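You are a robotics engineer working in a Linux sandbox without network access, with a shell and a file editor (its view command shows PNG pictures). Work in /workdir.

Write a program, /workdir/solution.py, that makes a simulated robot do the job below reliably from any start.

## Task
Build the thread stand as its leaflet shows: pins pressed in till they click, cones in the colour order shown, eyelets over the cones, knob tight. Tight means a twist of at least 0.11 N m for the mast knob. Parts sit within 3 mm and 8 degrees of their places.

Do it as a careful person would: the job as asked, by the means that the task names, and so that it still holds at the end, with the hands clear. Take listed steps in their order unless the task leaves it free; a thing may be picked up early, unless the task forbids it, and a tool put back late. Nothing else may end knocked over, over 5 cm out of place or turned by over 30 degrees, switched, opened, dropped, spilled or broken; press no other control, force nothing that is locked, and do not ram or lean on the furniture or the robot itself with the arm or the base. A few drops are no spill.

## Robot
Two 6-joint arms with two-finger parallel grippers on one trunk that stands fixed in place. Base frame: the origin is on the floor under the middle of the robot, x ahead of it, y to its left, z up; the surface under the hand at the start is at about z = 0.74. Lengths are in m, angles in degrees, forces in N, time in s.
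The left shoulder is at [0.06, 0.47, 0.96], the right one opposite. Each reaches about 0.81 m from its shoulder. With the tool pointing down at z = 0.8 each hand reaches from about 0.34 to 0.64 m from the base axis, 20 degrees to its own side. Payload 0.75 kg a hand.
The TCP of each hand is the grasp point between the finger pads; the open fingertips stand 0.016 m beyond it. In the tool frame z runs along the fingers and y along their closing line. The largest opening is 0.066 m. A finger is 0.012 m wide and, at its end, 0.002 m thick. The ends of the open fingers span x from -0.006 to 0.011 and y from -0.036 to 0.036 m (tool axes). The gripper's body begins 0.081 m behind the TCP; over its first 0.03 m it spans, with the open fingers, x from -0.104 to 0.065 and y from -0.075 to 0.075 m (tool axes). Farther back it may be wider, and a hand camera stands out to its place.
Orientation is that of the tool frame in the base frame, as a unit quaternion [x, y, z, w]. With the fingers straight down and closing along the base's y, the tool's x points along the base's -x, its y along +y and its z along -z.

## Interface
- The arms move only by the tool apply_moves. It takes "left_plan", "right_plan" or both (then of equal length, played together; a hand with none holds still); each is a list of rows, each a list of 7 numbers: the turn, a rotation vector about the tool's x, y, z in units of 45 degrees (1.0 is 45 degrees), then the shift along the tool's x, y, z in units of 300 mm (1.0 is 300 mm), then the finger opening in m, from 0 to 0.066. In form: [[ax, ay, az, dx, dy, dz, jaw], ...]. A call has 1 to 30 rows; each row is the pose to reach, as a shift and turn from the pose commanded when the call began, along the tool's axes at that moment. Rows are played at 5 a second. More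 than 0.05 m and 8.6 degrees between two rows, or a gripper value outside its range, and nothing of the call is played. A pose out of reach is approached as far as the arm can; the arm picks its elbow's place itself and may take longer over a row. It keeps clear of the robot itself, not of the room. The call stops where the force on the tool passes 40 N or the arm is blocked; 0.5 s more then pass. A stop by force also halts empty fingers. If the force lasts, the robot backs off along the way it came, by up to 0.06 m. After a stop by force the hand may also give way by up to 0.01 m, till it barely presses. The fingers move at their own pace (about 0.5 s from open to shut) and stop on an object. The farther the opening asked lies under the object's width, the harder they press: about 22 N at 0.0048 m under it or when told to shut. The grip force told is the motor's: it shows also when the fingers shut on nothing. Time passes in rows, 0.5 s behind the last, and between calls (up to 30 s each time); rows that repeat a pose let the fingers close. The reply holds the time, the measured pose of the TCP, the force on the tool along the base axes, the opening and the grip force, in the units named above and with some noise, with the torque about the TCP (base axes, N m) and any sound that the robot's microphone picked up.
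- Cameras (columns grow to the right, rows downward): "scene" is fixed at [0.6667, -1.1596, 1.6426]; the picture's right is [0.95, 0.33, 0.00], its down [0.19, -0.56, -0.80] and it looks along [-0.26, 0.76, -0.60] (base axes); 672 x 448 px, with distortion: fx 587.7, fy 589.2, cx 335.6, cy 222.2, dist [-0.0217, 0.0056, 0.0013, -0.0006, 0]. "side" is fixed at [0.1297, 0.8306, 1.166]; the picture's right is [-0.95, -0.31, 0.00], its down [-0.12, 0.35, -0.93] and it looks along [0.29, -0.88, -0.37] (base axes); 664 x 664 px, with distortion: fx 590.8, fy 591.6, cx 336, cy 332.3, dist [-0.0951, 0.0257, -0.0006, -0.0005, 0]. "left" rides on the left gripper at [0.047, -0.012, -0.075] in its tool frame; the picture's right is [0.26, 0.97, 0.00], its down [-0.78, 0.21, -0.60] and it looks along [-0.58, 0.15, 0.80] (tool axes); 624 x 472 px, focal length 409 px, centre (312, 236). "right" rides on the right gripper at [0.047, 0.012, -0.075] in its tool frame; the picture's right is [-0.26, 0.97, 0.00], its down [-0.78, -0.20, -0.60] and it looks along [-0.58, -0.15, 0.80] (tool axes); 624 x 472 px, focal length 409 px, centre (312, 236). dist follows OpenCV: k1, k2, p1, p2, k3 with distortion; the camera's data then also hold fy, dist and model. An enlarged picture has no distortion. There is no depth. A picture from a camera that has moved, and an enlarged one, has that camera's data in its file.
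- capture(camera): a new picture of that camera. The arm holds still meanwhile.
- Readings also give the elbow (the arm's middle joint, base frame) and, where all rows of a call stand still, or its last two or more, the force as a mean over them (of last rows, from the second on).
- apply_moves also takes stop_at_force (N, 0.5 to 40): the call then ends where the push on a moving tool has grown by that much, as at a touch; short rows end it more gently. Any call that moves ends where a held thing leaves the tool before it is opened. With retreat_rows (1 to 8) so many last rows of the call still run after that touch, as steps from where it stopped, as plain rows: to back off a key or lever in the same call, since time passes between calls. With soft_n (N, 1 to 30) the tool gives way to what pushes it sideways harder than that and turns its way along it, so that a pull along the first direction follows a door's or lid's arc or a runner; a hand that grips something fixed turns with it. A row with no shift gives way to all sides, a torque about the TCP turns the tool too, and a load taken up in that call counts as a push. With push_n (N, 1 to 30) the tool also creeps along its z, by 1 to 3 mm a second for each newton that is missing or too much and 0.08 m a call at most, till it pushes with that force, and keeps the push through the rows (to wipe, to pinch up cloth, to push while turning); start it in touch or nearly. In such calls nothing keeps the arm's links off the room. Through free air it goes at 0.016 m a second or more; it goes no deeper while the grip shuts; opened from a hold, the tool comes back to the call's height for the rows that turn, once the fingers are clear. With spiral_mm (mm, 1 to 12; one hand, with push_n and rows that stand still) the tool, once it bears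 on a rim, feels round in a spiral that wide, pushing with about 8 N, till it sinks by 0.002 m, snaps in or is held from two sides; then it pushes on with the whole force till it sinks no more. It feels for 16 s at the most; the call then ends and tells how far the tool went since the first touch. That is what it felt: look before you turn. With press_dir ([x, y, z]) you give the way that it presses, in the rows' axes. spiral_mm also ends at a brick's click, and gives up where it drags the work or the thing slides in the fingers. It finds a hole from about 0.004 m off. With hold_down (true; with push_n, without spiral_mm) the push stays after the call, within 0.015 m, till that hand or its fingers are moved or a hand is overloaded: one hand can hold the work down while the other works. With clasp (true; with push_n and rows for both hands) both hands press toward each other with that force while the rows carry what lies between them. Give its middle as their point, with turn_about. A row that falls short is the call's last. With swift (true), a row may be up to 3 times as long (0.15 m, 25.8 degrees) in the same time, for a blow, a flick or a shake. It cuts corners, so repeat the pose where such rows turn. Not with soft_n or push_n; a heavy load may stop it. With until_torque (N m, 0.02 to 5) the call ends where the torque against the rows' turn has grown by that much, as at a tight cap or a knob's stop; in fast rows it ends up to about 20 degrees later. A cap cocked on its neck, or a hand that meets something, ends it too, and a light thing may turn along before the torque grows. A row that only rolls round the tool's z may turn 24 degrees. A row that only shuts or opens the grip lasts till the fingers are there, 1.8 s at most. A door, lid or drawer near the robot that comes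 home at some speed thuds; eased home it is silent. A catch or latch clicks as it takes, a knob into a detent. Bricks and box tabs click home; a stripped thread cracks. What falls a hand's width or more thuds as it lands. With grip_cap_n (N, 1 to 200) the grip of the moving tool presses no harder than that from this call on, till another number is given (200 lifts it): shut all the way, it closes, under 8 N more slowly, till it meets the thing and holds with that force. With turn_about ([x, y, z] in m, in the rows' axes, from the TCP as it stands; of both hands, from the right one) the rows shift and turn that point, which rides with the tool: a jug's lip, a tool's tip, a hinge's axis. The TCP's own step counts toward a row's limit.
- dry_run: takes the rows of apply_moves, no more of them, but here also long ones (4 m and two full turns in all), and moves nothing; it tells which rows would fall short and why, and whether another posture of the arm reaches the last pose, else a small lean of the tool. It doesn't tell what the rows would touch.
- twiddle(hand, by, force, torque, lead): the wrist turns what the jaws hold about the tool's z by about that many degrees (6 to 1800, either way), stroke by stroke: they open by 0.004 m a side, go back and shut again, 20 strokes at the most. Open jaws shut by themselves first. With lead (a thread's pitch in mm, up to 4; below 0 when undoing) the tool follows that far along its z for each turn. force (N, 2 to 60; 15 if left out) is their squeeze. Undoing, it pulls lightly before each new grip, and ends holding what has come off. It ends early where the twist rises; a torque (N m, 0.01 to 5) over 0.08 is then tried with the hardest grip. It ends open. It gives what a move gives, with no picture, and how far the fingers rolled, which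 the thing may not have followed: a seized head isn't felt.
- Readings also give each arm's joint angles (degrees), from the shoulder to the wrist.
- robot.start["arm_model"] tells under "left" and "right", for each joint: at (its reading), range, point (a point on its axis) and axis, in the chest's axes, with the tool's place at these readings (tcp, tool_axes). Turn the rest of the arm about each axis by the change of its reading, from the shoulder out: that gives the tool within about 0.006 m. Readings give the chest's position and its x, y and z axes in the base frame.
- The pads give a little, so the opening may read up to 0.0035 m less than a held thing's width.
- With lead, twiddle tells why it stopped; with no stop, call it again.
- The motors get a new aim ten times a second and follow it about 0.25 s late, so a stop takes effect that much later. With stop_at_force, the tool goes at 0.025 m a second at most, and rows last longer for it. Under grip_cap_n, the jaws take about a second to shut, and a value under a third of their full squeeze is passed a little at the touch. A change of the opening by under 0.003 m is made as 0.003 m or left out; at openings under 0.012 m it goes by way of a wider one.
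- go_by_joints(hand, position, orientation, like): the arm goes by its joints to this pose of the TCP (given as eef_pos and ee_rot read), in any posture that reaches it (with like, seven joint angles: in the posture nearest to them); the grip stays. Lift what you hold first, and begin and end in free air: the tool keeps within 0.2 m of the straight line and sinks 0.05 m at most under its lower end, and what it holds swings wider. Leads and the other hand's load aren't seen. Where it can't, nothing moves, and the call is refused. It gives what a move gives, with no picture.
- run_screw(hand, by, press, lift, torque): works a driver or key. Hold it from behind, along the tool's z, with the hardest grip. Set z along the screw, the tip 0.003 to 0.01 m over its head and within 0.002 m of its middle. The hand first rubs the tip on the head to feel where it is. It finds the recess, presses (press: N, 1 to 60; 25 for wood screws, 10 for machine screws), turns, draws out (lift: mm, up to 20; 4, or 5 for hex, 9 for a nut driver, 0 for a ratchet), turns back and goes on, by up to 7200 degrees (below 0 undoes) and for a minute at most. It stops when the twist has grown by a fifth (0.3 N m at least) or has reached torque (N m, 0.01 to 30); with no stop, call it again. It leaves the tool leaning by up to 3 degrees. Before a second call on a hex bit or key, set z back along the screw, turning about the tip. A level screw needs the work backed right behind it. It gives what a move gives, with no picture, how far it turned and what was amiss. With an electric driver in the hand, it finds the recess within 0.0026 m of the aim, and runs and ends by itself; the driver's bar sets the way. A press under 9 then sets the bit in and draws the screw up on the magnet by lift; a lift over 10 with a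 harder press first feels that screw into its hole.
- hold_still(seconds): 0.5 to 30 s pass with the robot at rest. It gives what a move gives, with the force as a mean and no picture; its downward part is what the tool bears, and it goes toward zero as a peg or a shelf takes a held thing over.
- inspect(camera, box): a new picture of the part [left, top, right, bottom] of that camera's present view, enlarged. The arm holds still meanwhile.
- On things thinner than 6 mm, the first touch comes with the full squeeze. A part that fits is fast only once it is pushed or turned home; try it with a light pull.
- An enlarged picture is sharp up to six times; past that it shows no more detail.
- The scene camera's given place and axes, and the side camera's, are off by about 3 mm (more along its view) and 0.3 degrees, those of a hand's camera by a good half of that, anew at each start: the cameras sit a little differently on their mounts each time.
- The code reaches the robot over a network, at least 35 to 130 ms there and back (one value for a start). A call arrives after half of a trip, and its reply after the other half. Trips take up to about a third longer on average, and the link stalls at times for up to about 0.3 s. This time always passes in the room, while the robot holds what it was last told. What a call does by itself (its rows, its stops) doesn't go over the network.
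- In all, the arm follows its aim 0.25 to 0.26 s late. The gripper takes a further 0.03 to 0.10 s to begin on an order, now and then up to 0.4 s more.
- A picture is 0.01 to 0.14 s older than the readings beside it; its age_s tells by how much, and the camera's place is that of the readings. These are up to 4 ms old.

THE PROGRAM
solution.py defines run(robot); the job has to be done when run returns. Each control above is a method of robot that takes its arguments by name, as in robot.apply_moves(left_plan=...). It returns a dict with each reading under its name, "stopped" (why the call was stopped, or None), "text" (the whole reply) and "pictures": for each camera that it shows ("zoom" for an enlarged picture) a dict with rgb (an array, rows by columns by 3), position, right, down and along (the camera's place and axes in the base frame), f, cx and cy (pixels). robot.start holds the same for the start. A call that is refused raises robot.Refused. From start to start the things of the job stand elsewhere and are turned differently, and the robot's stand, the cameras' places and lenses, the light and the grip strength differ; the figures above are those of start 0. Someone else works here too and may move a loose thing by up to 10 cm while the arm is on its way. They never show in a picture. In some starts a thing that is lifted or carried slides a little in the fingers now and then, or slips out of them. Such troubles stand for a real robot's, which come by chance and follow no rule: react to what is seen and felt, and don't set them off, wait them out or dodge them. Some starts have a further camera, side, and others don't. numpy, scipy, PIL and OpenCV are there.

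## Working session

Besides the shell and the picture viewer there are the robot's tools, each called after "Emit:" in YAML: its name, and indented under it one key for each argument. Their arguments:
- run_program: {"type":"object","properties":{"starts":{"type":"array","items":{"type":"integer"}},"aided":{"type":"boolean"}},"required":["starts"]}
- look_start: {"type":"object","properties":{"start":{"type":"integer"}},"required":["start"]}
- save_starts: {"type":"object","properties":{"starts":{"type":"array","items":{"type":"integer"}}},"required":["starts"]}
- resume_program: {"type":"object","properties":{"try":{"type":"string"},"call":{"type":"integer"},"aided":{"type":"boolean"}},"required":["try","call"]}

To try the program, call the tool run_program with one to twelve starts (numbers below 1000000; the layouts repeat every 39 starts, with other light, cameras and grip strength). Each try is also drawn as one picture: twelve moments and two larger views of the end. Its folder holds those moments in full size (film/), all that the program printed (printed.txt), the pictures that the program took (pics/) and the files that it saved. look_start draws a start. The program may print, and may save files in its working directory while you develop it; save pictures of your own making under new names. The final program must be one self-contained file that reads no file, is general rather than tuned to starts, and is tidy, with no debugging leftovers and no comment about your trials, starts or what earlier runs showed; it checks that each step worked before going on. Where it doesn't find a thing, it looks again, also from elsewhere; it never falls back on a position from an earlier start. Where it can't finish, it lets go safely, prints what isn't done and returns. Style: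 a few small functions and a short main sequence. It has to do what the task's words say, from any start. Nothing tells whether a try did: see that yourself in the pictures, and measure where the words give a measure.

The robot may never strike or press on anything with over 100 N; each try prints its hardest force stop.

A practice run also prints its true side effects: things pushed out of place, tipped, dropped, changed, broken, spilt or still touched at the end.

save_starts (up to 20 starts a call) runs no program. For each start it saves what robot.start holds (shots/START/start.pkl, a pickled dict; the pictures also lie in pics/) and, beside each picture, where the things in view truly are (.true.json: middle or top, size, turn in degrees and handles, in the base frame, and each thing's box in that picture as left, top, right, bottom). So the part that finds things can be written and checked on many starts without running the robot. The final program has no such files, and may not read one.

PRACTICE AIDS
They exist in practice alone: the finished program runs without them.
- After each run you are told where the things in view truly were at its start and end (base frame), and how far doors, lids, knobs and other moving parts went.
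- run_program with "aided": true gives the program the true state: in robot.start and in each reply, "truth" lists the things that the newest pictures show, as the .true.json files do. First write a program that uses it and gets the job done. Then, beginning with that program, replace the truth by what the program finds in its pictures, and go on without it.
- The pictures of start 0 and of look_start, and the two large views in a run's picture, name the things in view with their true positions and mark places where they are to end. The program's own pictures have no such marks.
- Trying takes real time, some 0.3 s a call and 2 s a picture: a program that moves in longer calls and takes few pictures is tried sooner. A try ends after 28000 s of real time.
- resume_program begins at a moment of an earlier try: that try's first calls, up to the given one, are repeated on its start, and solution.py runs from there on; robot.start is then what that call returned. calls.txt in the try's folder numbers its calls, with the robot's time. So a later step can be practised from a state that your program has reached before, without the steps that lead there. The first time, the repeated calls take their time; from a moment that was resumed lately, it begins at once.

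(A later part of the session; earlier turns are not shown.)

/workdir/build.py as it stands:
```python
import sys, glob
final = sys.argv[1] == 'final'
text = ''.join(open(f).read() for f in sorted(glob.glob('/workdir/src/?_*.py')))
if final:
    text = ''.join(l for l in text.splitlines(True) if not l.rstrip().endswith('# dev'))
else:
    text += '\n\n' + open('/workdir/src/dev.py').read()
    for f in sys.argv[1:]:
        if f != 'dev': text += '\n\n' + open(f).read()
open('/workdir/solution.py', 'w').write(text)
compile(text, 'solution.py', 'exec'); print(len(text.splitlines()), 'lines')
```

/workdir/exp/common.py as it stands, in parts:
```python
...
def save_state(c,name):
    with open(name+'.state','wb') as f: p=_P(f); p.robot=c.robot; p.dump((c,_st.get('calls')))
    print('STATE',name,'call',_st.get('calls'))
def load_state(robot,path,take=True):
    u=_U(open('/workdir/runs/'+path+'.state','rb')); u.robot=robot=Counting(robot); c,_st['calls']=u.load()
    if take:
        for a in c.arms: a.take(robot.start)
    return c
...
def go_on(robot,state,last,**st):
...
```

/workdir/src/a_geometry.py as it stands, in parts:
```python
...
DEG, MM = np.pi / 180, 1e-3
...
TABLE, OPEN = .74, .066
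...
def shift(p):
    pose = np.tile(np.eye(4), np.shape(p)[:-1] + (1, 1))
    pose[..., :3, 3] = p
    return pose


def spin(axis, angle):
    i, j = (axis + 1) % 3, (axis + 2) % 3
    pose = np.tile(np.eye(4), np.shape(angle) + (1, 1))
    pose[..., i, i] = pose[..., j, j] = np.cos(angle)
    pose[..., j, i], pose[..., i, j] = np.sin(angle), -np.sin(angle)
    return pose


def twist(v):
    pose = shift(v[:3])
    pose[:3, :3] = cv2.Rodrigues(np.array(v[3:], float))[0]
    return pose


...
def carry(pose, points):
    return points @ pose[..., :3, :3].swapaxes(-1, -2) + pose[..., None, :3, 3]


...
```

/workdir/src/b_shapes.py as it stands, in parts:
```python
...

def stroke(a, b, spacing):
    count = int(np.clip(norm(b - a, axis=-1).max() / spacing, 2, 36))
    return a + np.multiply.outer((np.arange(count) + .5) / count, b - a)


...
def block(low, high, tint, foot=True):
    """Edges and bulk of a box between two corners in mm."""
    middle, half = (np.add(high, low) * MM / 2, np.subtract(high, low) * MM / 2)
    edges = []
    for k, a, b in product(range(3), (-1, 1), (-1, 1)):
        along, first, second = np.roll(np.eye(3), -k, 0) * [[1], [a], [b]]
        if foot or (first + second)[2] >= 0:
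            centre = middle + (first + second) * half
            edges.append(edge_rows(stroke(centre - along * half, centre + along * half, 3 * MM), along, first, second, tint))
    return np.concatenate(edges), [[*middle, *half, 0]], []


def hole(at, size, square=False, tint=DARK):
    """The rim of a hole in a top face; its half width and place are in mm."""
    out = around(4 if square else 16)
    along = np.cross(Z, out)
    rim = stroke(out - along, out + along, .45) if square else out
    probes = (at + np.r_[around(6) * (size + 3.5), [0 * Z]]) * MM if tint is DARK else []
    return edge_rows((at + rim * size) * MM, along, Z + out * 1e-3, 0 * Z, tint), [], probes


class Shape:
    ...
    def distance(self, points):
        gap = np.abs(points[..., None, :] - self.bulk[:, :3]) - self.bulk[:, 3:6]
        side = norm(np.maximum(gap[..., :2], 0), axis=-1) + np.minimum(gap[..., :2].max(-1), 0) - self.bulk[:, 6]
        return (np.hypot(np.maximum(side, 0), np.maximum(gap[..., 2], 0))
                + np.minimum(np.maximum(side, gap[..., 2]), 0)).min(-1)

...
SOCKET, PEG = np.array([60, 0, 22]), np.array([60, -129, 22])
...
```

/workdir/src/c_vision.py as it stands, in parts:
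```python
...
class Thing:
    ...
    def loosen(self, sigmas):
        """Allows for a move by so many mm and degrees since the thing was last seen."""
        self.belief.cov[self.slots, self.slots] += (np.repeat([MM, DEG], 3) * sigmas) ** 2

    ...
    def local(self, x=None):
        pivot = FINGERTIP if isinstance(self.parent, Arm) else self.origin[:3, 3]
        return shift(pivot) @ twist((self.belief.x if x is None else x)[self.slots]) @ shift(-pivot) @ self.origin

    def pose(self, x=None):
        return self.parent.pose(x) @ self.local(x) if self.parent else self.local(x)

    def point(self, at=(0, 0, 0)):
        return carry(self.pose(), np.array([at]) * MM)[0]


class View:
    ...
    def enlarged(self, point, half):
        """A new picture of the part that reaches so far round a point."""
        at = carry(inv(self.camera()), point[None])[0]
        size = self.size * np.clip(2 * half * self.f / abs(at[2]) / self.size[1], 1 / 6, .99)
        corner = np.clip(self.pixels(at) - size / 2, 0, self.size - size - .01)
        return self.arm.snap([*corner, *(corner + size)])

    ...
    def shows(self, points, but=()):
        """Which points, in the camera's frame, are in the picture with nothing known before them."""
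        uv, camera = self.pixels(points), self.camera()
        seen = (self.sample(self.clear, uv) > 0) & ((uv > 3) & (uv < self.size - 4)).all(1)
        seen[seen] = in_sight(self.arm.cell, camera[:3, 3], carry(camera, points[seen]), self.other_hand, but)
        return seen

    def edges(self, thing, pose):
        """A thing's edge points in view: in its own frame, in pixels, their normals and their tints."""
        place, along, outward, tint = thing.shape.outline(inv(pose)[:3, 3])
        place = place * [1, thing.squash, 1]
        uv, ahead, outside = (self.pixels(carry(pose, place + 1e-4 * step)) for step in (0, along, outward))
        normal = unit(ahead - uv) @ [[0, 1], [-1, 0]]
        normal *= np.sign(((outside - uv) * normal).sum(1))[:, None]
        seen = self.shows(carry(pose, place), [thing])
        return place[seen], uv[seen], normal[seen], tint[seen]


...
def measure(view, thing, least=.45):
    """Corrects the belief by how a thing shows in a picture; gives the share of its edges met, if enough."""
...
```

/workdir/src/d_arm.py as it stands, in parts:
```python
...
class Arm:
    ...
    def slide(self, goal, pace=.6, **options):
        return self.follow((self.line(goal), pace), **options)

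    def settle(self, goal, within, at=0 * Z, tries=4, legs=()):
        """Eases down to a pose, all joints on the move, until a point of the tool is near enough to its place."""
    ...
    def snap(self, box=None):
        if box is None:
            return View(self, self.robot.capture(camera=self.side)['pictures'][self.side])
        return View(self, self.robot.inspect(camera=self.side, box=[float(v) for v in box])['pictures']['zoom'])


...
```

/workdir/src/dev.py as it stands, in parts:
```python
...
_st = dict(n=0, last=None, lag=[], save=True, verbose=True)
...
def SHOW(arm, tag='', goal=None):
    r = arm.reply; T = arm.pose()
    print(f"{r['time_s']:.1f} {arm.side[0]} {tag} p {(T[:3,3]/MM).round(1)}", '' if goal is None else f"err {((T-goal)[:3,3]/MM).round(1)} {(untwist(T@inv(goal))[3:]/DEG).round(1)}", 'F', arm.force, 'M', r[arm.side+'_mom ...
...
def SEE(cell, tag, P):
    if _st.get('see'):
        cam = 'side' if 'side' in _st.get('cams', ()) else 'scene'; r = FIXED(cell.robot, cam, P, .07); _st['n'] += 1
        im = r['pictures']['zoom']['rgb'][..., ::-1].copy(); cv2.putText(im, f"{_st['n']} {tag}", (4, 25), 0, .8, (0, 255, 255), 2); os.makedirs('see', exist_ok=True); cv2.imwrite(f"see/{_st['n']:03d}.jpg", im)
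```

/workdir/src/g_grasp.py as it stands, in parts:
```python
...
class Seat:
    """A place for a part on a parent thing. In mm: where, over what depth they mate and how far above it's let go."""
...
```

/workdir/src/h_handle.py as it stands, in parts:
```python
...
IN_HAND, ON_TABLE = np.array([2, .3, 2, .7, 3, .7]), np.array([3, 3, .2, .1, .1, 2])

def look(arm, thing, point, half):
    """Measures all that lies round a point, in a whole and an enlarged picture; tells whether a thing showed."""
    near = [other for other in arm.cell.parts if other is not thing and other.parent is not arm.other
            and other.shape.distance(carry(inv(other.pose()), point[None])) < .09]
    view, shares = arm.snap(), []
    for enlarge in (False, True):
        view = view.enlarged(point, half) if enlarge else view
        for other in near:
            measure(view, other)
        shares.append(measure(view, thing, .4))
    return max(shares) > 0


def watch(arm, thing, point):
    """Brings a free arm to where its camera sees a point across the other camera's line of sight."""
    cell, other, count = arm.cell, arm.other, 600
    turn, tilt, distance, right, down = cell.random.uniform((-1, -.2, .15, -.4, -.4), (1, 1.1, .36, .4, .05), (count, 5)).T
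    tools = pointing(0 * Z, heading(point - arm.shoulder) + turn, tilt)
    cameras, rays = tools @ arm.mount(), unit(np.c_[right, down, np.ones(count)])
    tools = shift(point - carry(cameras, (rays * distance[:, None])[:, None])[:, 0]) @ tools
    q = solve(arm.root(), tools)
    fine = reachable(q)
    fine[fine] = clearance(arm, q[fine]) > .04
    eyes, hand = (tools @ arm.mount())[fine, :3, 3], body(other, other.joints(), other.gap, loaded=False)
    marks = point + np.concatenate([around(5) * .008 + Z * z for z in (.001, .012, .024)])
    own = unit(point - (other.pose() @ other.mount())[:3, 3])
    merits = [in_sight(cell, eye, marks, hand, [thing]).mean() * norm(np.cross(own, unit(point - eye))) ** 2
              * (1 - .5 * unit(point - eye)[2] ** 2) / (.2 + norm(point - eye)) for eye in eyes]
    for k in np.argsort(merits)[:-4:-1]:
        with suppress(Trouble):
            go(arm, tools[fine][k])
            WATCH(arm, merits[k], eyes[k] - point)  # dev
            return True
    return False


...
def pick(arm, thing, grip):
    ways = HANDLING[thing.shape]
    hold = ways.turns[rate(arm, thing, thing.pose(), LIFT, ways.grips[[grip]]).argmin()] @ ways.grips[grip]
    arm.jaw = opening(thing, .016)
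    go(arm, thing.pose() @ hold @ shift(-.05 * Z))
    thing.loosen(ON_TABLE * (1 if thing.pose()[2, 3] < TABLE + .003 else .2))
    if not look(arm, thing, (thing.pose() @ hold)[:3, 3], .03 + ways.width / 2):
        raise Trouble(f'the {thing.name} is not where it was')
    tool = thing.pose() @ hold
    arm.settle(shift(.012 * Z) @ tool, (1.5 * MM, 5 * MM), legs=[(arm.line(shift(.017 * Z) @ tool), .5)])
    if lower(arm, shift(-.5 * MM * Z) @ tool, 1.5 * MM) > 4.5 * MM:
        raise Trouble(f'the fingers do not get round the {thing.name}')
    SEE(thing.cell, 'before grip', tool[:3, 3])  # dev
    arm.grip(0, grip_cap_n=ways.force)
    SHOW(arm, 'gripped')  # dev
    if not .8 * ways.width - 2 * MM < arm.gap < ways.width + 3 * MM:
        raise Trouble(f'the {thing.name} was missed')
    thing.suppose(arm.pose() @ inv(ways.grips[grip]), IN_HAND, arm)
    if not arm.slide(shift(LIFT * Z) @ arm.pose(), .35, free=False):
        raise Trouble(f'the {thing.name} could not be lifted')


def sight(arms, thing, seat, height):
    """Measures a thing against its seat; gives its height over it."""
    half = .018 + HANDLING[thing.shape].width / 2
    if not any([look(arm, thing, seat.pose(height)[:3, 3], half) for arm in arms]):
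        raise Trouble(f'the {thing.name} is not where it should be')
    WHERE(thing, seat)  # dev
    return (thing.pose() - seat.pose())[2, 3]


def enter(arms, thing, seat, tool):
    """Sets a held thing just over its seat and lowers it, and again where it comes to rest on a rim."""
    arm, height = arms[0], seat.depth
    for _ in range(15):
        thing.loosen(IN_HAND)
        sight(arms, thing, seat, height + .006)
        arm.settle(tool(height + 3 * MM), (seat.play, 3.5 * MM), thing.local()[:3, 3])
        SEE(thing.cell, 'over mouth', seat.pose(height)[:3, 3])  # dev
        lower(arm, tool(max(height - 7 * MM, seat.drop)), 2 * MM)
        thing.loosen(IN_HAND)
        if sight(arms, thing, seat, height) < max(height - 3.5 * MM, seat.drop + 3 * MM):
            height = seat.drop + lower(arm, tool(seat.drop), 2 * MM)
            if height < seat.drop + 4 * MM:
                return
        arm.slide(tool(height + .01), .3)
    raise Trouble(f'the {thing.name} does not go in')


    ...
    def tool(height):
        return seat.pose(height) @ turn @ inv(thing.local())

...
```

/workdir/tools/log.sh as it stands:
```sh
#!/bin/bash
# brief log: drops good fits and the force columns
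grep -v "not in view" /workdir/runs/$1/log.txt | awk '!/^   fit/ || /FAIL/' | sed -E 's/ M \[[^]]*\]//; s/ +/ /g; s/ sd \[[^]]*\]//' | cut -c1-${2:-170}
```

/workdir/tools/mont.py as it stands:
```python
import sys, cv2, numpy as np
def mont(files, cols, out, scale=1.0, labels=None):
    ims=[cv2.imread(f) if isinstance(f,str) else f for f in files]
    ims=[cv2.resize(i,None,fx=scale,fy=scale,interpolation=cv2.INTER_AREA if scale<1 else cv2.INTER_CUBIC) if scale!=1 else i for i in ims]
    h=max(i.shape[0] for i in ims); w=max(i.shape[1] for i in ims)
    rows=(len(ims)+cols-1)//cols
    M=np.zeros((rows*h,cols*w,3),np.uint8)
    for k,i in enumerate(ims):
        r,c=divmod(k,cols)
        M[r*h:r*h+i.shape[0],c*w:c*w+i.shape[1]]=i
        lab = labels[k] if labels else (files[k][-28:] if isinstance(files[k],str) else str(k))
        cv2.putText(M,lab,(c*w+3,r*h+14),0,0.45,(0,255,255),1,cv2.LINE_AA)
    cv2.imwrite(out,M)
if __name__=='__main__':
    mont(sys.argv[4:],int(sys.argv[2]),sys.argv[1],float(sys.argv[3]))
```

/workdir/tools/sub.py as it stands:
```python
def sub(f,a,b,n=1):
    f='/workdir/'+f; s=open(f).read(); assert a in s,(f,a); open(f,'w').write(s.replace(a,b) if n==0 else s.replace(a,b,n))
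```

View /workdir/view/a.png

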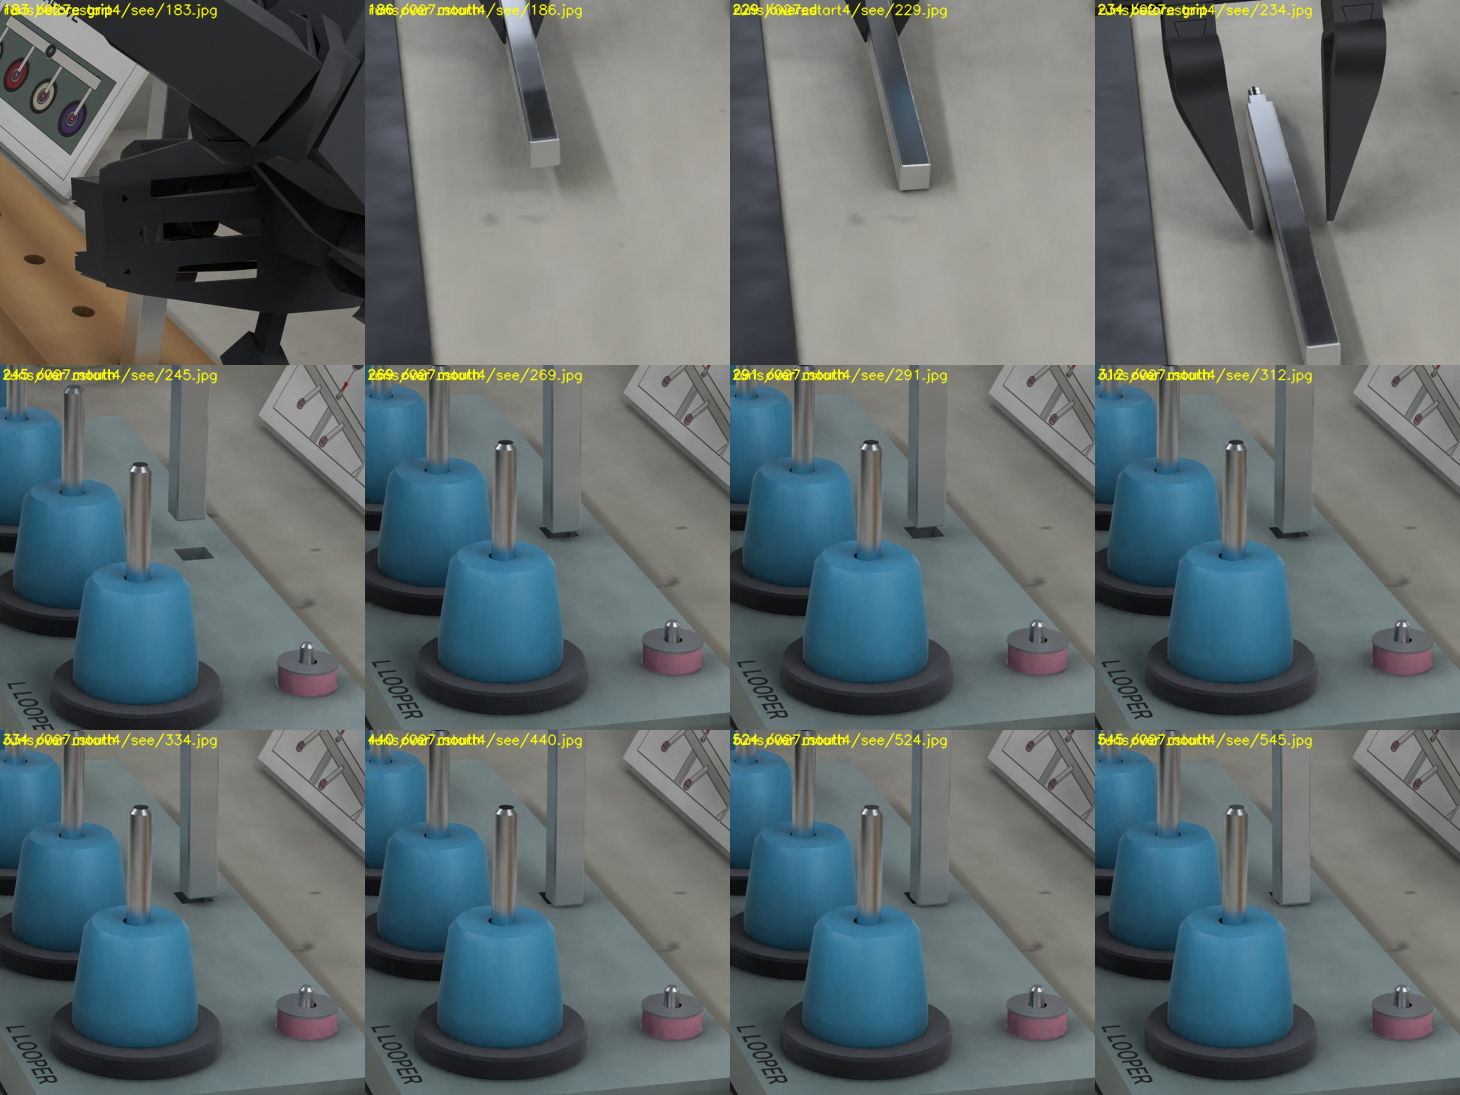

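View /workdir/view/b.png

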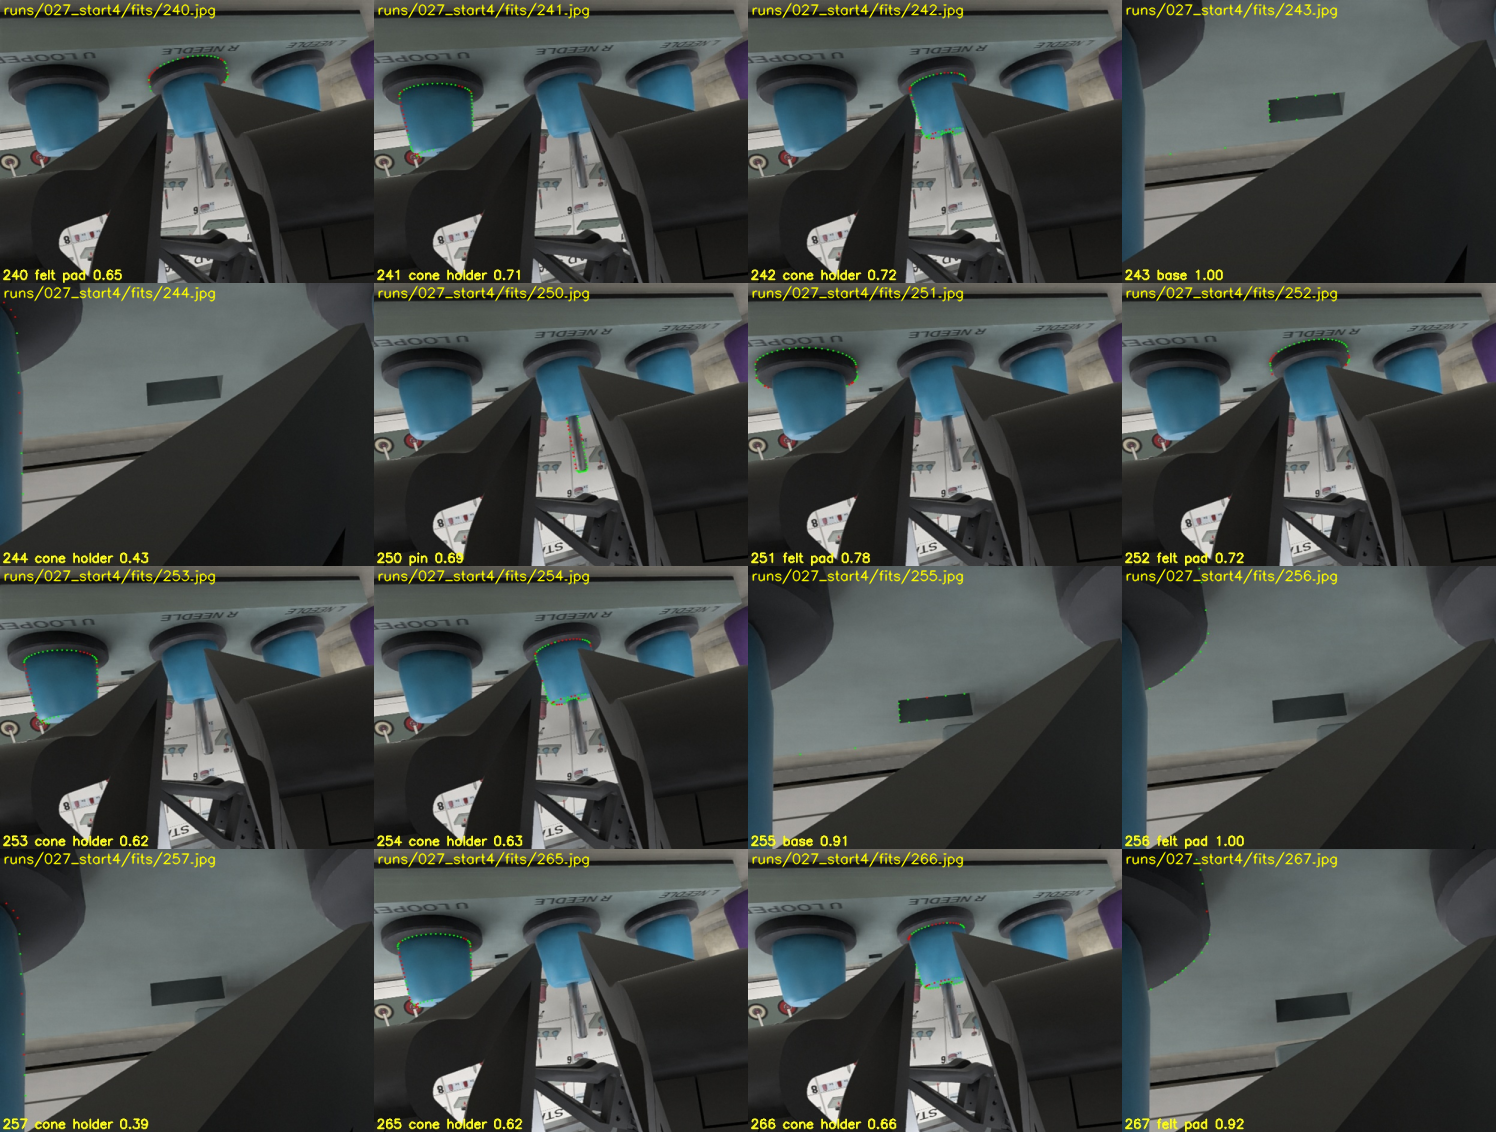

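```bash
cd /workdir && cat tools/sub.py && python - <<'E'
exec(open('tools/sub.py').read())
f='src/h_handle.py'
sub(f,"((-1, -.2, .15, -.4, -.4), (1, 1.1, .36, .4, .05), (count, 5)).T","((-1, -.2, .15, -.14, -.4), (1, 1.1, .36, .14, .15), (count, 5)).T")
sub(f,"    cell, other, count = arm.cell, arm.other, 600\n","    cell, other, count, arm.jaw = arm.cell, arm.other, 600, OPEN\n")
sub(f,"""        thing.loosen(IN_HAND)
        if sight(""","""        if not seat.depth:
            return
        thing.loosen(IN_HAND)
        if sight(""")
E
cat > exp/e11.py <<'E'
class Done(Exception): pass
_enter=enter
def enter(arms,thing,seat,tool):
    if seat.depth:
        for _ in range(2):
            thing.loosen(IN_HAND); sight(arms,thing,seat,seat.depth+.006)
            arms[0].settle(tool(seat.depth+6*MM),(1*MM,3*MM),thing.local()[:3,3])
        SEE(thing.cell,'over',seat.pose(seat.depth)[:3,3])
        save_state(thing.cell,'over'); raise Done()
    _enter(arms,thing,seat,tool)
def run(robot):
    with suppress(Done): go_on(robot,'027_start4/bobbin','mast',cams=['side'])
E
python build.py exp/common.py exp/e11.py
```

```text
def sub(f,a,b,n=1):
    f='/workdir/'+f; s=open(f).read(); assert a in s,(f,a); open(f,'w').write(s.replace(a,b) if n==0 else s.replace(a,b,n))
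1335 lines
```

Emit:
resume_program:
  try: "runs/027_start4"
  call: 675
  aided: true

```text
start 4: the program ran to its end; ended at 1004 s after 52 calls; force stops 0; side effects: ts mast is still touched; ts mast does not stay where it was left; picture: runs/028_start4/film.png
truly, at the start (base frame, m): felt pad middle [0.394, -0.128, 0.744], turned -2.0 degrees; cone holder middle [0.357, -0.364, 0.759], turned 176.0 degrees; overlock cone middle [0.57, 0.494, 0.795], turned 160.0 degrees; felt pad middle [0.486, -0.156, 0.744], turned -103.0 degrees; cone holder middle [0.499, -0.321, 0.759], turned -17.0 degrees; overlock cone middle [0.479, 0.507, 0.795], turned 115.0 degrees; felt pad middle [0.341, 0.017, 0.744], turned 157.0 degrees; cone holder middle [0.448, -0.397, 0.759], turned -106.0 degrees; overlock cone middle [0.584, 0.396, 0.795], turned -32.0 degrees; felt pad middle [0.343, -0.264, 0.744], turned -21.0 degrees; cone holder middle [0.318, -0.132, 0.759], turned 64.0 degrees; overlock cone middle [0.488, 0.326, 0.795], turned 96.0 degrees; mast middle [0.584, -0.34, 0.856], turned -90.0 degrees; guide bar middle [0.357, 0.411, 0.746], turned -81.0 degrees; wound bobbin middle [0.371, 0.159, 0.745], turned 111.0 degrees; spool pin middle [0.585, -0.14, 0.795], turned -90.0 degrees
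truly, at the end (base frame, m): felt pad middle [0.492, 0.042, 0.766], turned -121.0 degrees; cone holder middle [0.491, -0.044, 0.789], turned -60.0 degrees; overlock cone middle [0.57, 0.494, 0.795], turned 160.0 degrees; felt pad middle [0.492, 0.214, 0.766], turned -55.0 degrees; cone holder middle [0.491, 0.214, 0.789], turned 126.0 degrees; overlock cone middle [0.479, 0.507, 0.795], turned 115.0 degrees; felt pad middle [0.492, 0.128, 0.766], turned 169.0 degrees; cone holder middle [0.492, 0.042, 0.789], turned 49.0 degrees; overlock cone middle [0.584, 0.396, 0.795], turned -32.0 degrees; felt pad middle [0.492, -0.044, 0.766], turned 77.0 degrees; cone holder middle [0.492, 0.128, 0.789], turned 131.0 degrees; overlock cone middle [0.488, 0.326, 0.795], turned 96.0 degrees; mast middle [0.553, 0.084, 0.882], turned 89.0 degrees; guide bar middle [0.357, 0.411, 0.746], turned -81.0 degrees; wound bobbin middle [0.552, -0.044, 0.767], turned 101.0 degrees; spool pin middle [0.492, 0.128, 0.795], turned -5.0 degrees
```

```bash
cd /workdir && tools/log.sh 028_start4 200; grep "fit.*mast" runs/028_start4/log.txt | tail -8; ls runs/028_start4/see; F=$(grep "fit.*mast" runs/028_start4/log.txt | tail -8 | awk '{printf "runs/028_start4/fits/%03d.jpg ", $2}'); python tools/mont.py view/a.png 3 0.8 $F $(ls runs/028_start4/see/* | tail -1)
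```

```text
PLAN mast at [ 584. -338. 745.] right cost 5.5 tilt 70 off 0 relay [-180. -310. 6.]
940.1 r settle p [ 585.1 -351.7 875.3] err [ 1.7 -2.3 -1.6] [ 0. -0.3 -0.3] F [-6.2 0.5 1.8] gap 0.027 0.0 
941.7 r settle p [ 583.7 -349.8 877.9] err [ 0.3 -0.3 1.1] [-0. 0.2 0.1] F [-7.4 0.8 1.5] gap 0.027 0.2 
943.1 r lower 1.5 p [ 583.5 -349.2 865.8] err [0.1 0.2 1.5] [ 0.2 0.2 -0.1] F [ 1.4 -1. 1.2] gap 0.027 0.1 
944.4 r gripped p [ 583.3 -348.6 864.9] F [-1.18 -0.21 2.73] gap 0.0112 33.1 
 where mast [-11.2 -1.9 2.7] lean [1. 1.] yaw -3.8 own [-2.5 -1.5 5.7 4. 1. 1. ]
953.3 r settle p [ 308.2 -106.4 766.1] err [-2.4 -0.9 -1.1] [ 0.1 0.2 -0.1] F [1.7 0.7 0.6] gap 0.0112 33.3 
 where mast [ 0.1 4.6 -0.8] lean [ 0. -0.4] yaw 0.0 own [-4.6 -0.8 -0.1 -0. 0. -0.4]
PLAN mast at [ 306. -226. 745.] left cost 1.6 tilt 62 off 0 goal [60. 0. 4.]
968.0 l settle p [ 305. -106.6 767.5] err [-1.3 -2.6 -0.1] [-0.2 0.2 -0.1] F [-4. 6.7 2.6] gap 0.0291 0.1 
969.6 l settle p [ 306.2 -103.8 769.3] err [-0.1 0.3 1.6] [-0.2 -0.2 -0. ] F [-2.3 5.8 2.7] gap 0.0291 0.0 
971.0 l lower 4.0 p [ 307. -103.5 759.1] err [0.7 0.5 4. ] [-0.2 -0.3 0.3] F [-2.1 3.1 2.1] gap 0.0291 0.1 
972.1 l lower 1.4 p [ 306.9 -103.4 756.5] err [0.6 0.6 1.4] [-0.2 -0.3 0.2] F [-2.5 3. 2.2] gap 0.0291 0.0 
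973.3 l gripped p [ 306.4 -103.3 756.1] F [-3.08 6.68 2.75] gap 0.0111 33.2 
 watch right merit 1.88 az -176 el 16 dist 0.27
 fit 23 r cone holder share 0.29 n 15 w 0.0 d [-0. -0. -0.] [-0. 0. -0.] FAIL
 where mast [-5.7 7.1 29.9] lean [ 0.1 -1.2] yaw -85.4 own [ 2.8 -0.9 1.5 -3.6 0.7 -1.8]
994.8 l settle p [548.5 98.9 883.9] err [-2.3 2. -8.7] [ 0.4 0.8 -0.3] F [-3.7 1.1 2.5] gap 0.0111 32.9 
996.6 l settle p [553.1 95.5 894.6] err [ 2.3 -1.4 2.1] [-0.2 -0.5 0.2] F [ 2. -0.6 1.5] gap 0.0111 33.0 
998.5 l settle p [551.6 97.1 890.7] err [ 0.8 0.1 -1.9] [ 0.1 -0.2 0.2] F [ 2.6 -0.9 0.3] gap 0.0111 33.0 
1000.3 l settle p [551.2 98.4 894.3] err [0.3 1.5 1.7] [-0.1 -0.2 -0.2] F [ 2.2 -0.8 1. ] gap 0.0111 33.5 
 fit 36 r cone holder share 0.33 n 15 w 0.5 d [0. 0.1 0. ] [ 0. -0. -0.] FAIL
 where mast [ 0.9 1.6 26.9] lean [-0.2 -0.2] yaw -93.1 own [ 1.7 -0.6 1.1 -1. 0.9 -0.4]
1003.6 l settle p [550.3 97. 892.3] err [ 0.1 -0.2 1. ] [ 0. -0.3 0. ] F [ 1.6 -0.1 1. ] gap 0.0111 32.9 
STATE over call 727
   fit 13 l mast share 0.91 n 35 w 3.9 d [-4.2 -1.5  0. ] [-0.5  3.7  3.4] sd [2.31 0.4  2.82 0.2  1.25 0.42] 
   fit mast not in view
   fit 21 r mast share 0.81 n 82 w 5.4 d [ 1.8 -0.1 -3.8] [ 0.4 -3.   0.8] sd [0.13 0.43 0.19 0.09 0.05 0.39] 
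   fit 24 r mast share 0.92 n 12 w 0.9 d [ 0.  -0.1 -0.2] [ 0. -0.  0.] sd [0.07 0.41 0.11 0.09 0.05 0.39] 
   fit 25 l mast share 0.76 n 29 w 2.6 d [0.7 0.6 0. ] [ 0.2 -0.8 -2. ] sd [3.59 0.44 2.07 0.27 2.01 0.51] 
   fit 26 l mast share 0.94 n 18 w 2.5 d [-1.8 -0.3  0.1] [-0.2  1.5 -1.1] sd [2.5  0.34 2.05 0.22 1.45 0.28] 
   fit 34 r mast share 0.58 n 139 w 0.7 d [ 0.9 -0.   0.9] [ 0.1 -0.5  0.1] sd [0.18 0.41 0.23 0.1  0.07 0.26] 
   fit 37 r mast share 0.57 n 20 w 0.4 d [-0.   0.   0.1] [-0.   0.   0.1] sd [0.08 0.38 0.11 0.1  0.06 0.24] 
003.jpg
006.jpg
007.jpg
012.jpg
038.jpg[ WARN:0@0.011] global loadsave.cpp:275 findDecoder imread_('runs/028_start4/fits/000.jpg'): can't open/read file: check file path/integrity
Traceback (most recent call last):
  File "/workdir/tools/mont.py", line 15, in <module>
    mont(sys.argv[4:],int(sys.argv[2]),sys.argv[1],float(sys.argv[3]))
    ~~~~^^^^^^^^^^^^^^^^^^^^^^^^^^^^^^^^^^^^^^^^^^^^^^^^^^^^^^^^^^^^^^
  File "/workdir/tools/mont.py", line 4, in mont
    ims=[cv2.resize(i,None,fx=scale,fy=scale,interpolation=cv2.INTER_AREA if scale<1 else cv2.INTER_CUBIC) if scale!=1 else i for i in ims]
         ~~~~~~~~~~^^^^^^^^^^^^^^^^^^^^^^^^^^^^^^^^^^^^^^^^^^^^^^^^^^^^^^^^^^^^^^^^^^^^^^^^^^^^^^^^^^^^^^^
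cv2.error: OpenCV(4.12.0) /io/opencv/modules/imgproc/src/resize.cpp:4208: error: (-215:Assertion failed) !ssize.empty() in function 'resize'
```

View /workdir/view/a.png

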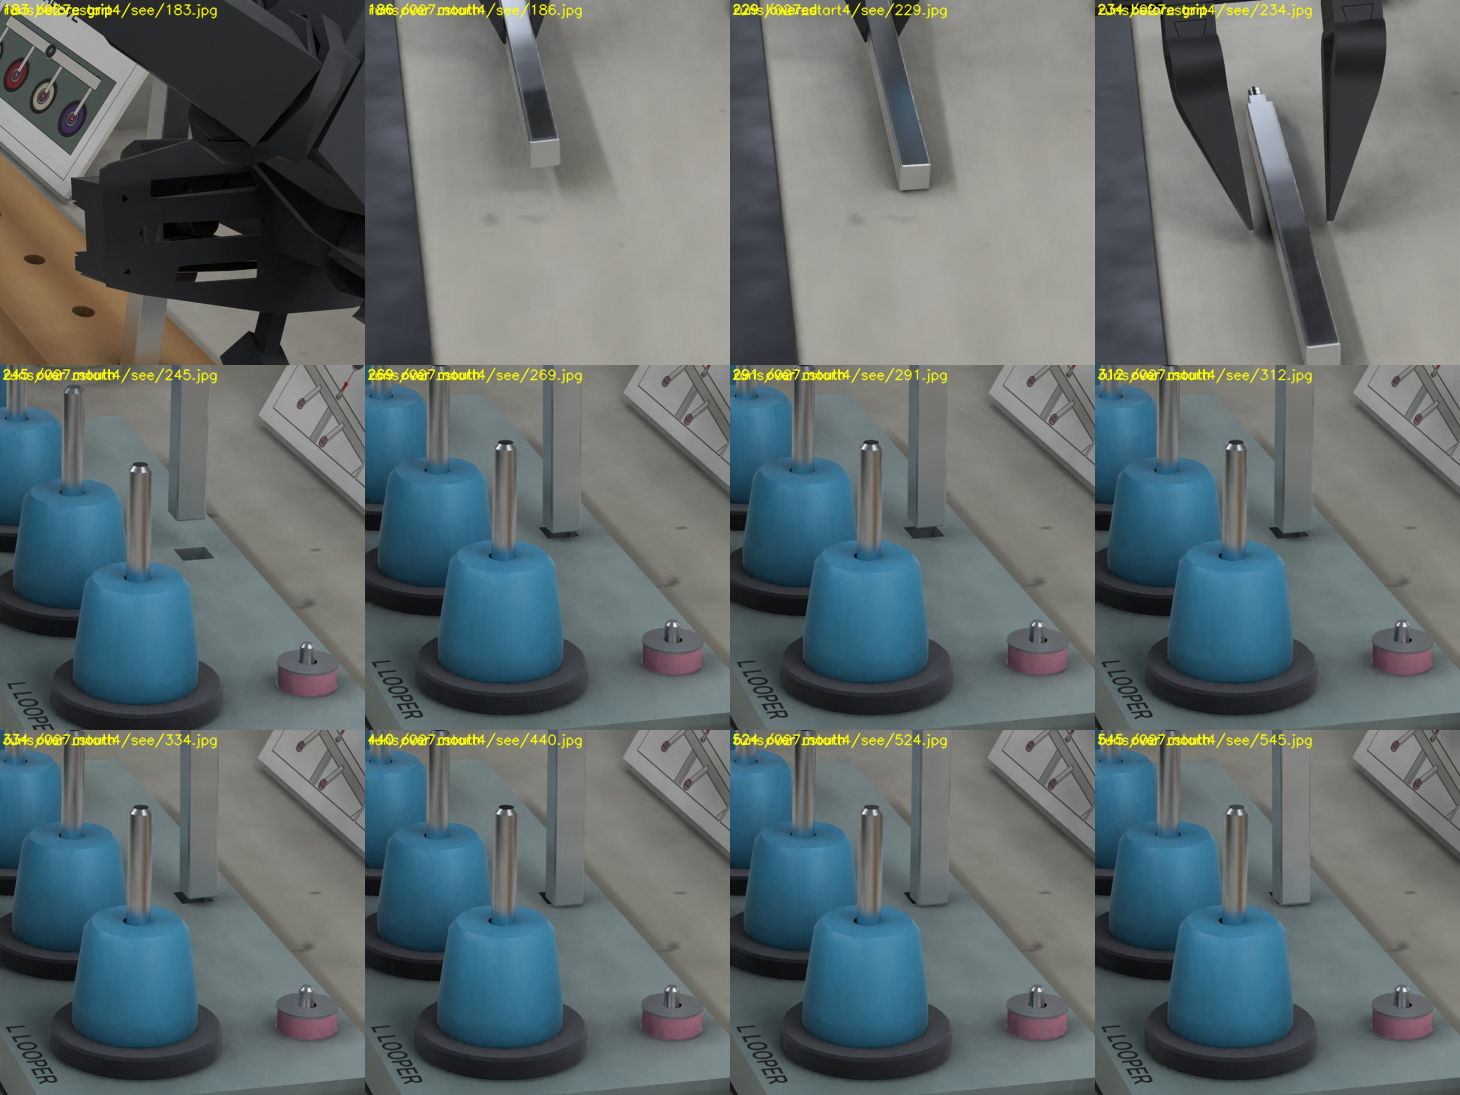

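```bash
cd /workdir && cat > tools/fits.sh <<'E'
#!/bin/bash
# fits.sh RUN pattern count cols scale [extra files] -> view/a.png
cd /workdir; R=$1; P=$2; N=$3; C=$4; S=$5; shift 5
F=$(grep -E "fit [0-9]+ .*$P" runs/$R/log.txt | tail -$N | awk -v r=$R '{printf "runs/%s/fits/%03d.jpg ", r, $2}')
python tools/mont.py view/a.png $C $S $F "$@"
E
chmod +x tools/fits.sh; tools/fits.sh 028_start4 mast 8 3 0.8 runs/028_start4/see/038.jpg
```

```text
(no output)
```

View /workdir/view/a.png

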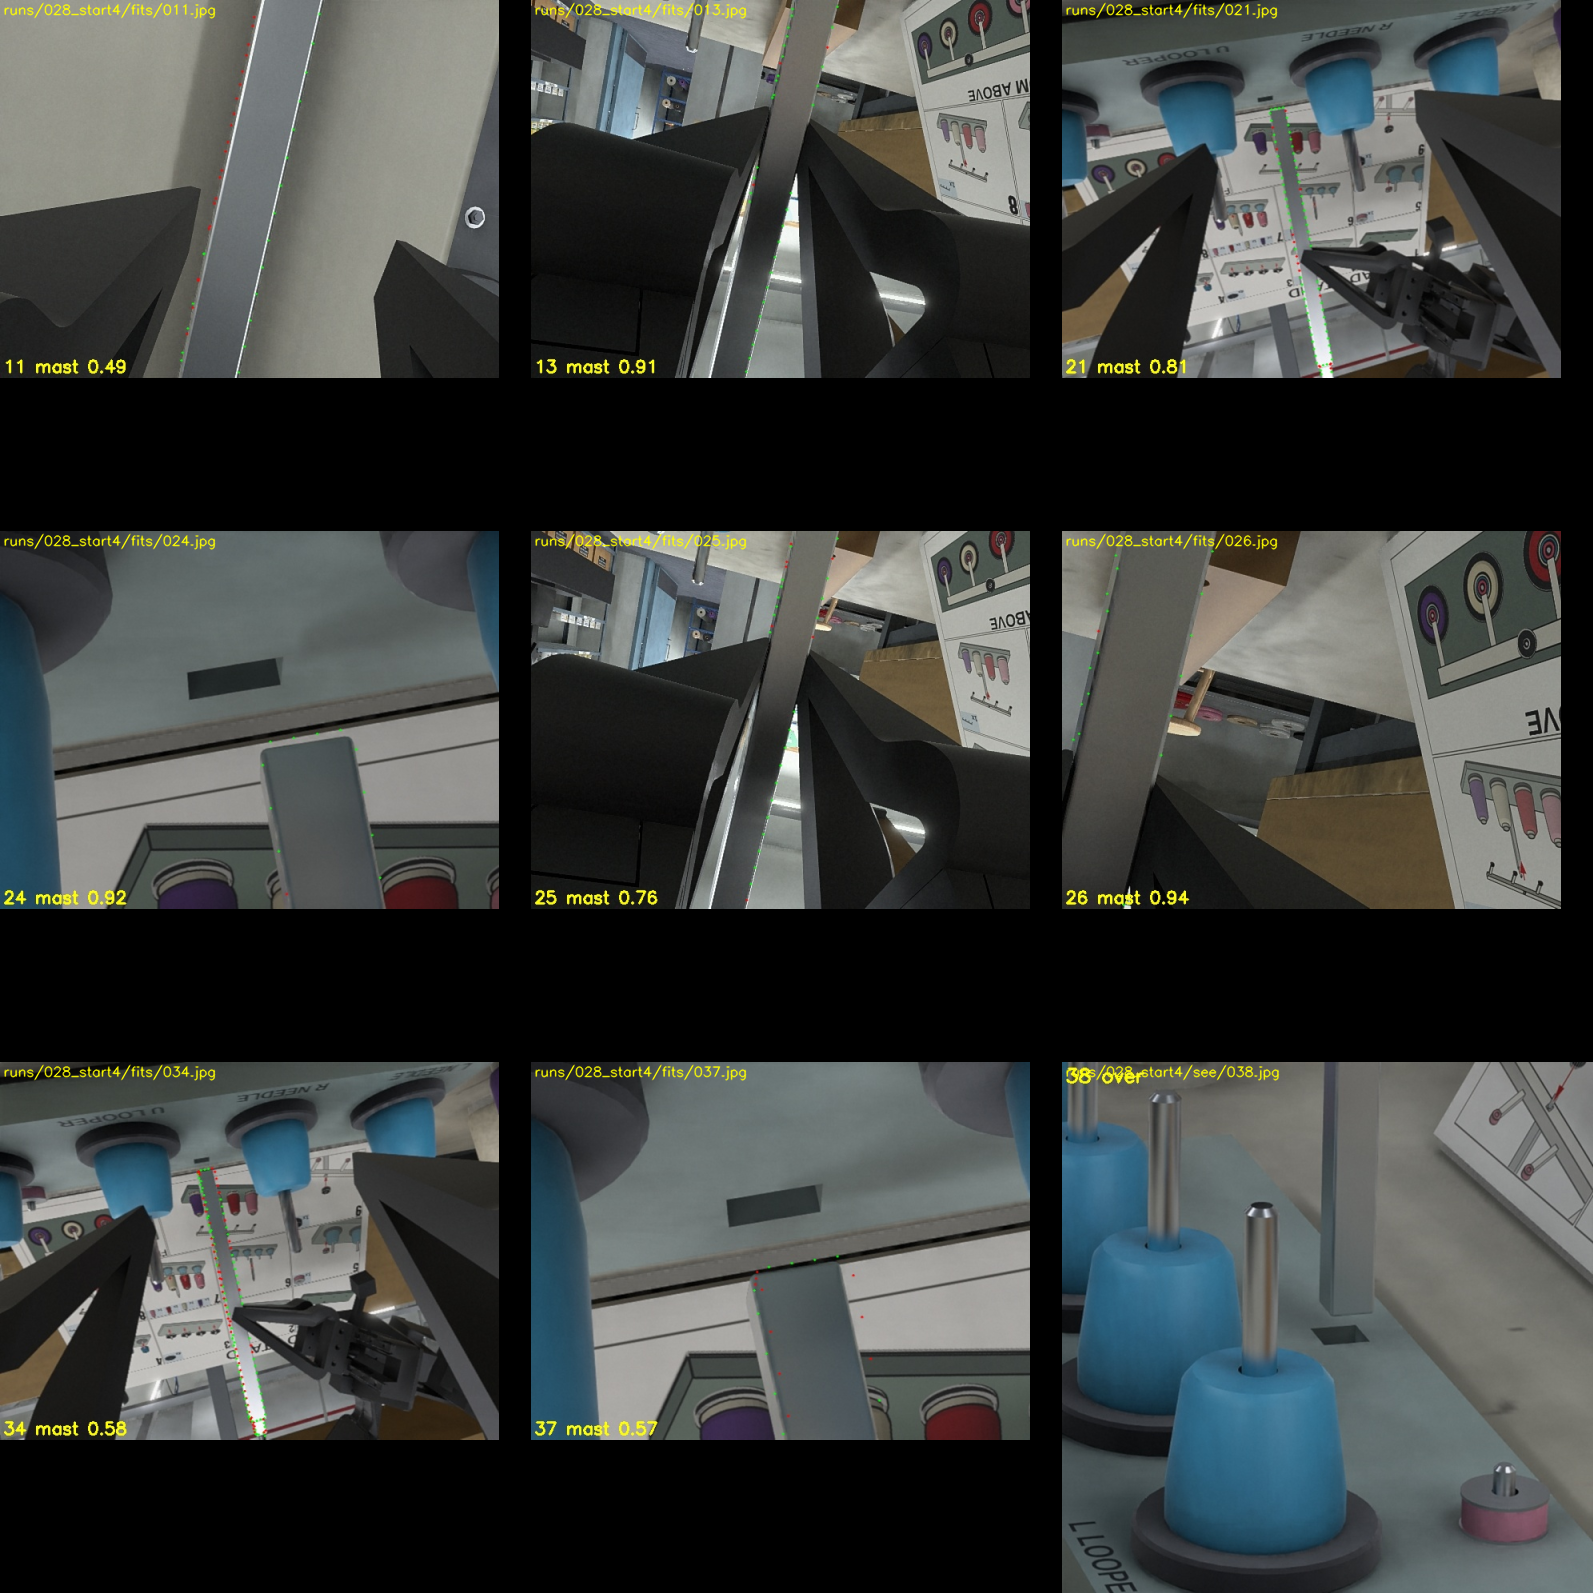

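```bash
cd /workdir && cp -r src src_old3 && python - <<'E'
exec(open('tools/sub.py').read())
f='src/b_shapes.py'
sub(f,"count = int(np.clip(norm(b - a, axis=-1).max() / spacing, 2, 36))","count = int(np.clip(norm(b - a, axis=-1).max() / spacing, 2, most))")
sub(f,"def stroke(a, b, spacing):","def stroke(a, b, spacing, most=36):")
sub(f,"stroke(centre - along * half, centre + along * half, 3 * MM)","stroke(centre - along * half, centre + along * half, 1.5 * MM, 140)")
sub(f,"stroke(out - along, out + along, .45)","stroke(out - along, out + along, .3)")
f='src/c_vision.py'
sub(f,"""        seen = self.shows(carry(pose, place), [thing])
        return""","""        seen = np.flatnonzero(((uv > 0) & (uv < self.size)).all(1))
        seen = seen[::len(seen) // 300 + 1]
        seen = seen[self.shows(carry(pose, place[seen]), [thing])]
        return""")
f='src/h_handle.py'
s=open(f).read()
a=s.index('def look('); b=s.index('def watch(')
s=s[:a]+'''def look(arms, thing, point, half):
    """Measures all that lies round a point, in whole and in enlarged pictures; tells whether a thing showed."""
    near = [other for other in thing.cell.parts if other is not thing and other.parent not in other.cell.arms
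            and other.shape.distance(carry(inv(other.pose()), point[None])) < .09]
    views = [arm.snap() for arm in arms]
    shares = [[measure(view, other, .4) for other in (*near, thing)][-1] for view in views]
    thing.loosen(np.abs(thing.freedom) * .4)
    views = [view.enlarged(point, half) for view in views] + views
    shares += [[measure(view, other, .4) for other in (*near, thing)][-1] for view in views[:len(arms)]]
    shares += [measure(view, thing, .4) for view in views[len(arms):]]
    return max(shares) > 0


'''+s[b:]
s=s.replace("if not look(arm, thing, (thing.pose()","if not look([arm], thing, (thing.pose()").replace("if not any([look(arm, thing, seat.pose(height)[:3, 3], half) for arm in arms]):","if not look(arms, thing, seat.pose(height)[:3, 3], half):")
s=s.replace("thing.loosen(np.abs(thing.freedom) * .4)","thing.loosen(.4 * (IN_HAND if thing.parent in arms else ON_TABLE))")
open(f,'w').write(s)
E
cat > exp/e12.py <<'E'
def run(robot):
    c=load_state(robot,'028_start4/over'); _st.update(save=True,verbose=True,see=True,cams=['side'])
    thing=c.mast; arm=thing.parent; arms=[arm,arm.other]; seat=Seat(c.base,SOCKET-18*Z,18,1,.5)
    turn=spin(2,-np.pi/2); mouth=seat.pose(seat.depth)[:3,3]
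    u=np.array([1,1,0])/2**.5
    def tool(height,lean=0,off=0):
        corner=-u*8.5*MM
        return seat.pose(seat.depth+height)@shift(corner+off*u)@twist(np.r_[0,0,0,np.cross(u,Z)*lean])@shift(-corner)@turn@inv(thing.local())
    def see(tag):
        SHOW(arm,tag); thing.loosen(IN_HAND); sight(arms,thing,seat,seat.depth); SEE(c,tag,mouth)
    L=10*DEG
    arm.slide(tool(.008,L,5*MM),.3); see('leaned')
    arm.settle(tool(.004,L,5*MM),(1.5*MM,3*MM),thing.local()[:3,3]); see('settled')
    arm.slide(tool(-.003,L,5*MM),.08,free=False); see('landed')
    t=tool(-.003,L,-6*MM); t2=tool(-.006,0,-4*MM); t3=tool(-.016,0,0)
    arm.slide(t,.08,free=False); see('slid')
    arm.slide(t2,.1,free=False); see('straight')
    arm.slide(t3,.1,free=False); see('down')
    save_state(c,'down')
E
python build.py exp/common.py exp/e12.py
```

```text
1344 lines
```

Emit:
resume_program:
  try: "runs/028_start4"
  call: 727

```text
start 4: the program ran to its end; ended at 1027 s after 42 calls; force stops 0; side effects: ts mast is still touched; picture: runs/029_start4/film.png
truly, at the start (base frame, m): felt pad middle [0.394, -0.128, 0.744], turned -2.0 degrees; cone holder middle [0.357, -0.364, 0.759], turned 176.0 degrees; overlock cone middle [0.57, 0.494, 0.795], turned 160.0 degrees; felt pad middle [0.486, -0.156, 0.744], turned -103.0 degrees; cone holder middle [0.499, -0.321, 0.759], turned -17.0 degrees; overlock cone middle [0.479, 0.507, 0.795], turned 115.0 degrees; felt pad middle [0.341, 0.017, 0.744], turned 157.0 degrees; cone holder middle [0.448, -0.397, 0.759], turned -106.0 degrees; overlock cone middle [0.584, 0.396, 0.795], turned -32.0 degrees; felt pad middle [0.343, -0.264, 0.744], turned -21.0 degrees; cone holder middle [0.318, -0.132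, 0.759], turned 64.0 degrees; overlock cone middle [0.488, 0.326, 0.795], turned 96.0 degrees; mast middle [0.584, -0.34, 0.856], turned -90.0 degrees; guide bar middle [0.357, 0.411, 0.746], turned -81.0 degrees; wound bobbin middle [0.371, 0.159, 0.745], turned 111.0 degrees; spool pin middle [0.585, -0.14, 0.795], turned -90.0 degrees
truly, at the end (base frame, m): felt pad middle [0.492, 0.042, 0.766], turned -121.0 degrees; cone holder middle [0.491, -0.044, 0.789], turned -60.0 degrees; overlock cone middle [0.57, 0.494, 0.795], turned 160.0 degrees; felt pad middle [0.492, 0.214, 0.766], turned -55.0 degrees; cone holder middle [0.491, 0.214, 0.789], turned 126.0 degrees; overlock cone middle [0.479, 0.507, 0.795], turned 115.0 degrees; felt pad middle [0.492, 0.128, 0.766], turned 169.0 degrees; cone holder middle [0.491, 0.042, 0.789], turned 49.0 degrees; overlock cone middle [0.584, 0.396, 0.795], turned -32.0 degrees; felt pad middle [0.492, -0.044, 0.766], turned 77.0 degrees; cone holder middle [0.492, 0.128, 0.789], turned 131.0 degrees; overlock cone middle [0.488, 0.326, 0.795], turned 96.0 degrees; mast middle [0.551, 0.085, 0.858], turned 90.0 degrees; guide bar middle [0.357, 0.411, 0.746], turned -81.0 degrees; wound bobbin middle [0.552, -0.044, 0.767], turned 101.0 degrees; spool pin middle [0.492, 0.128, 0.795], turned -5.0 degrees
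```

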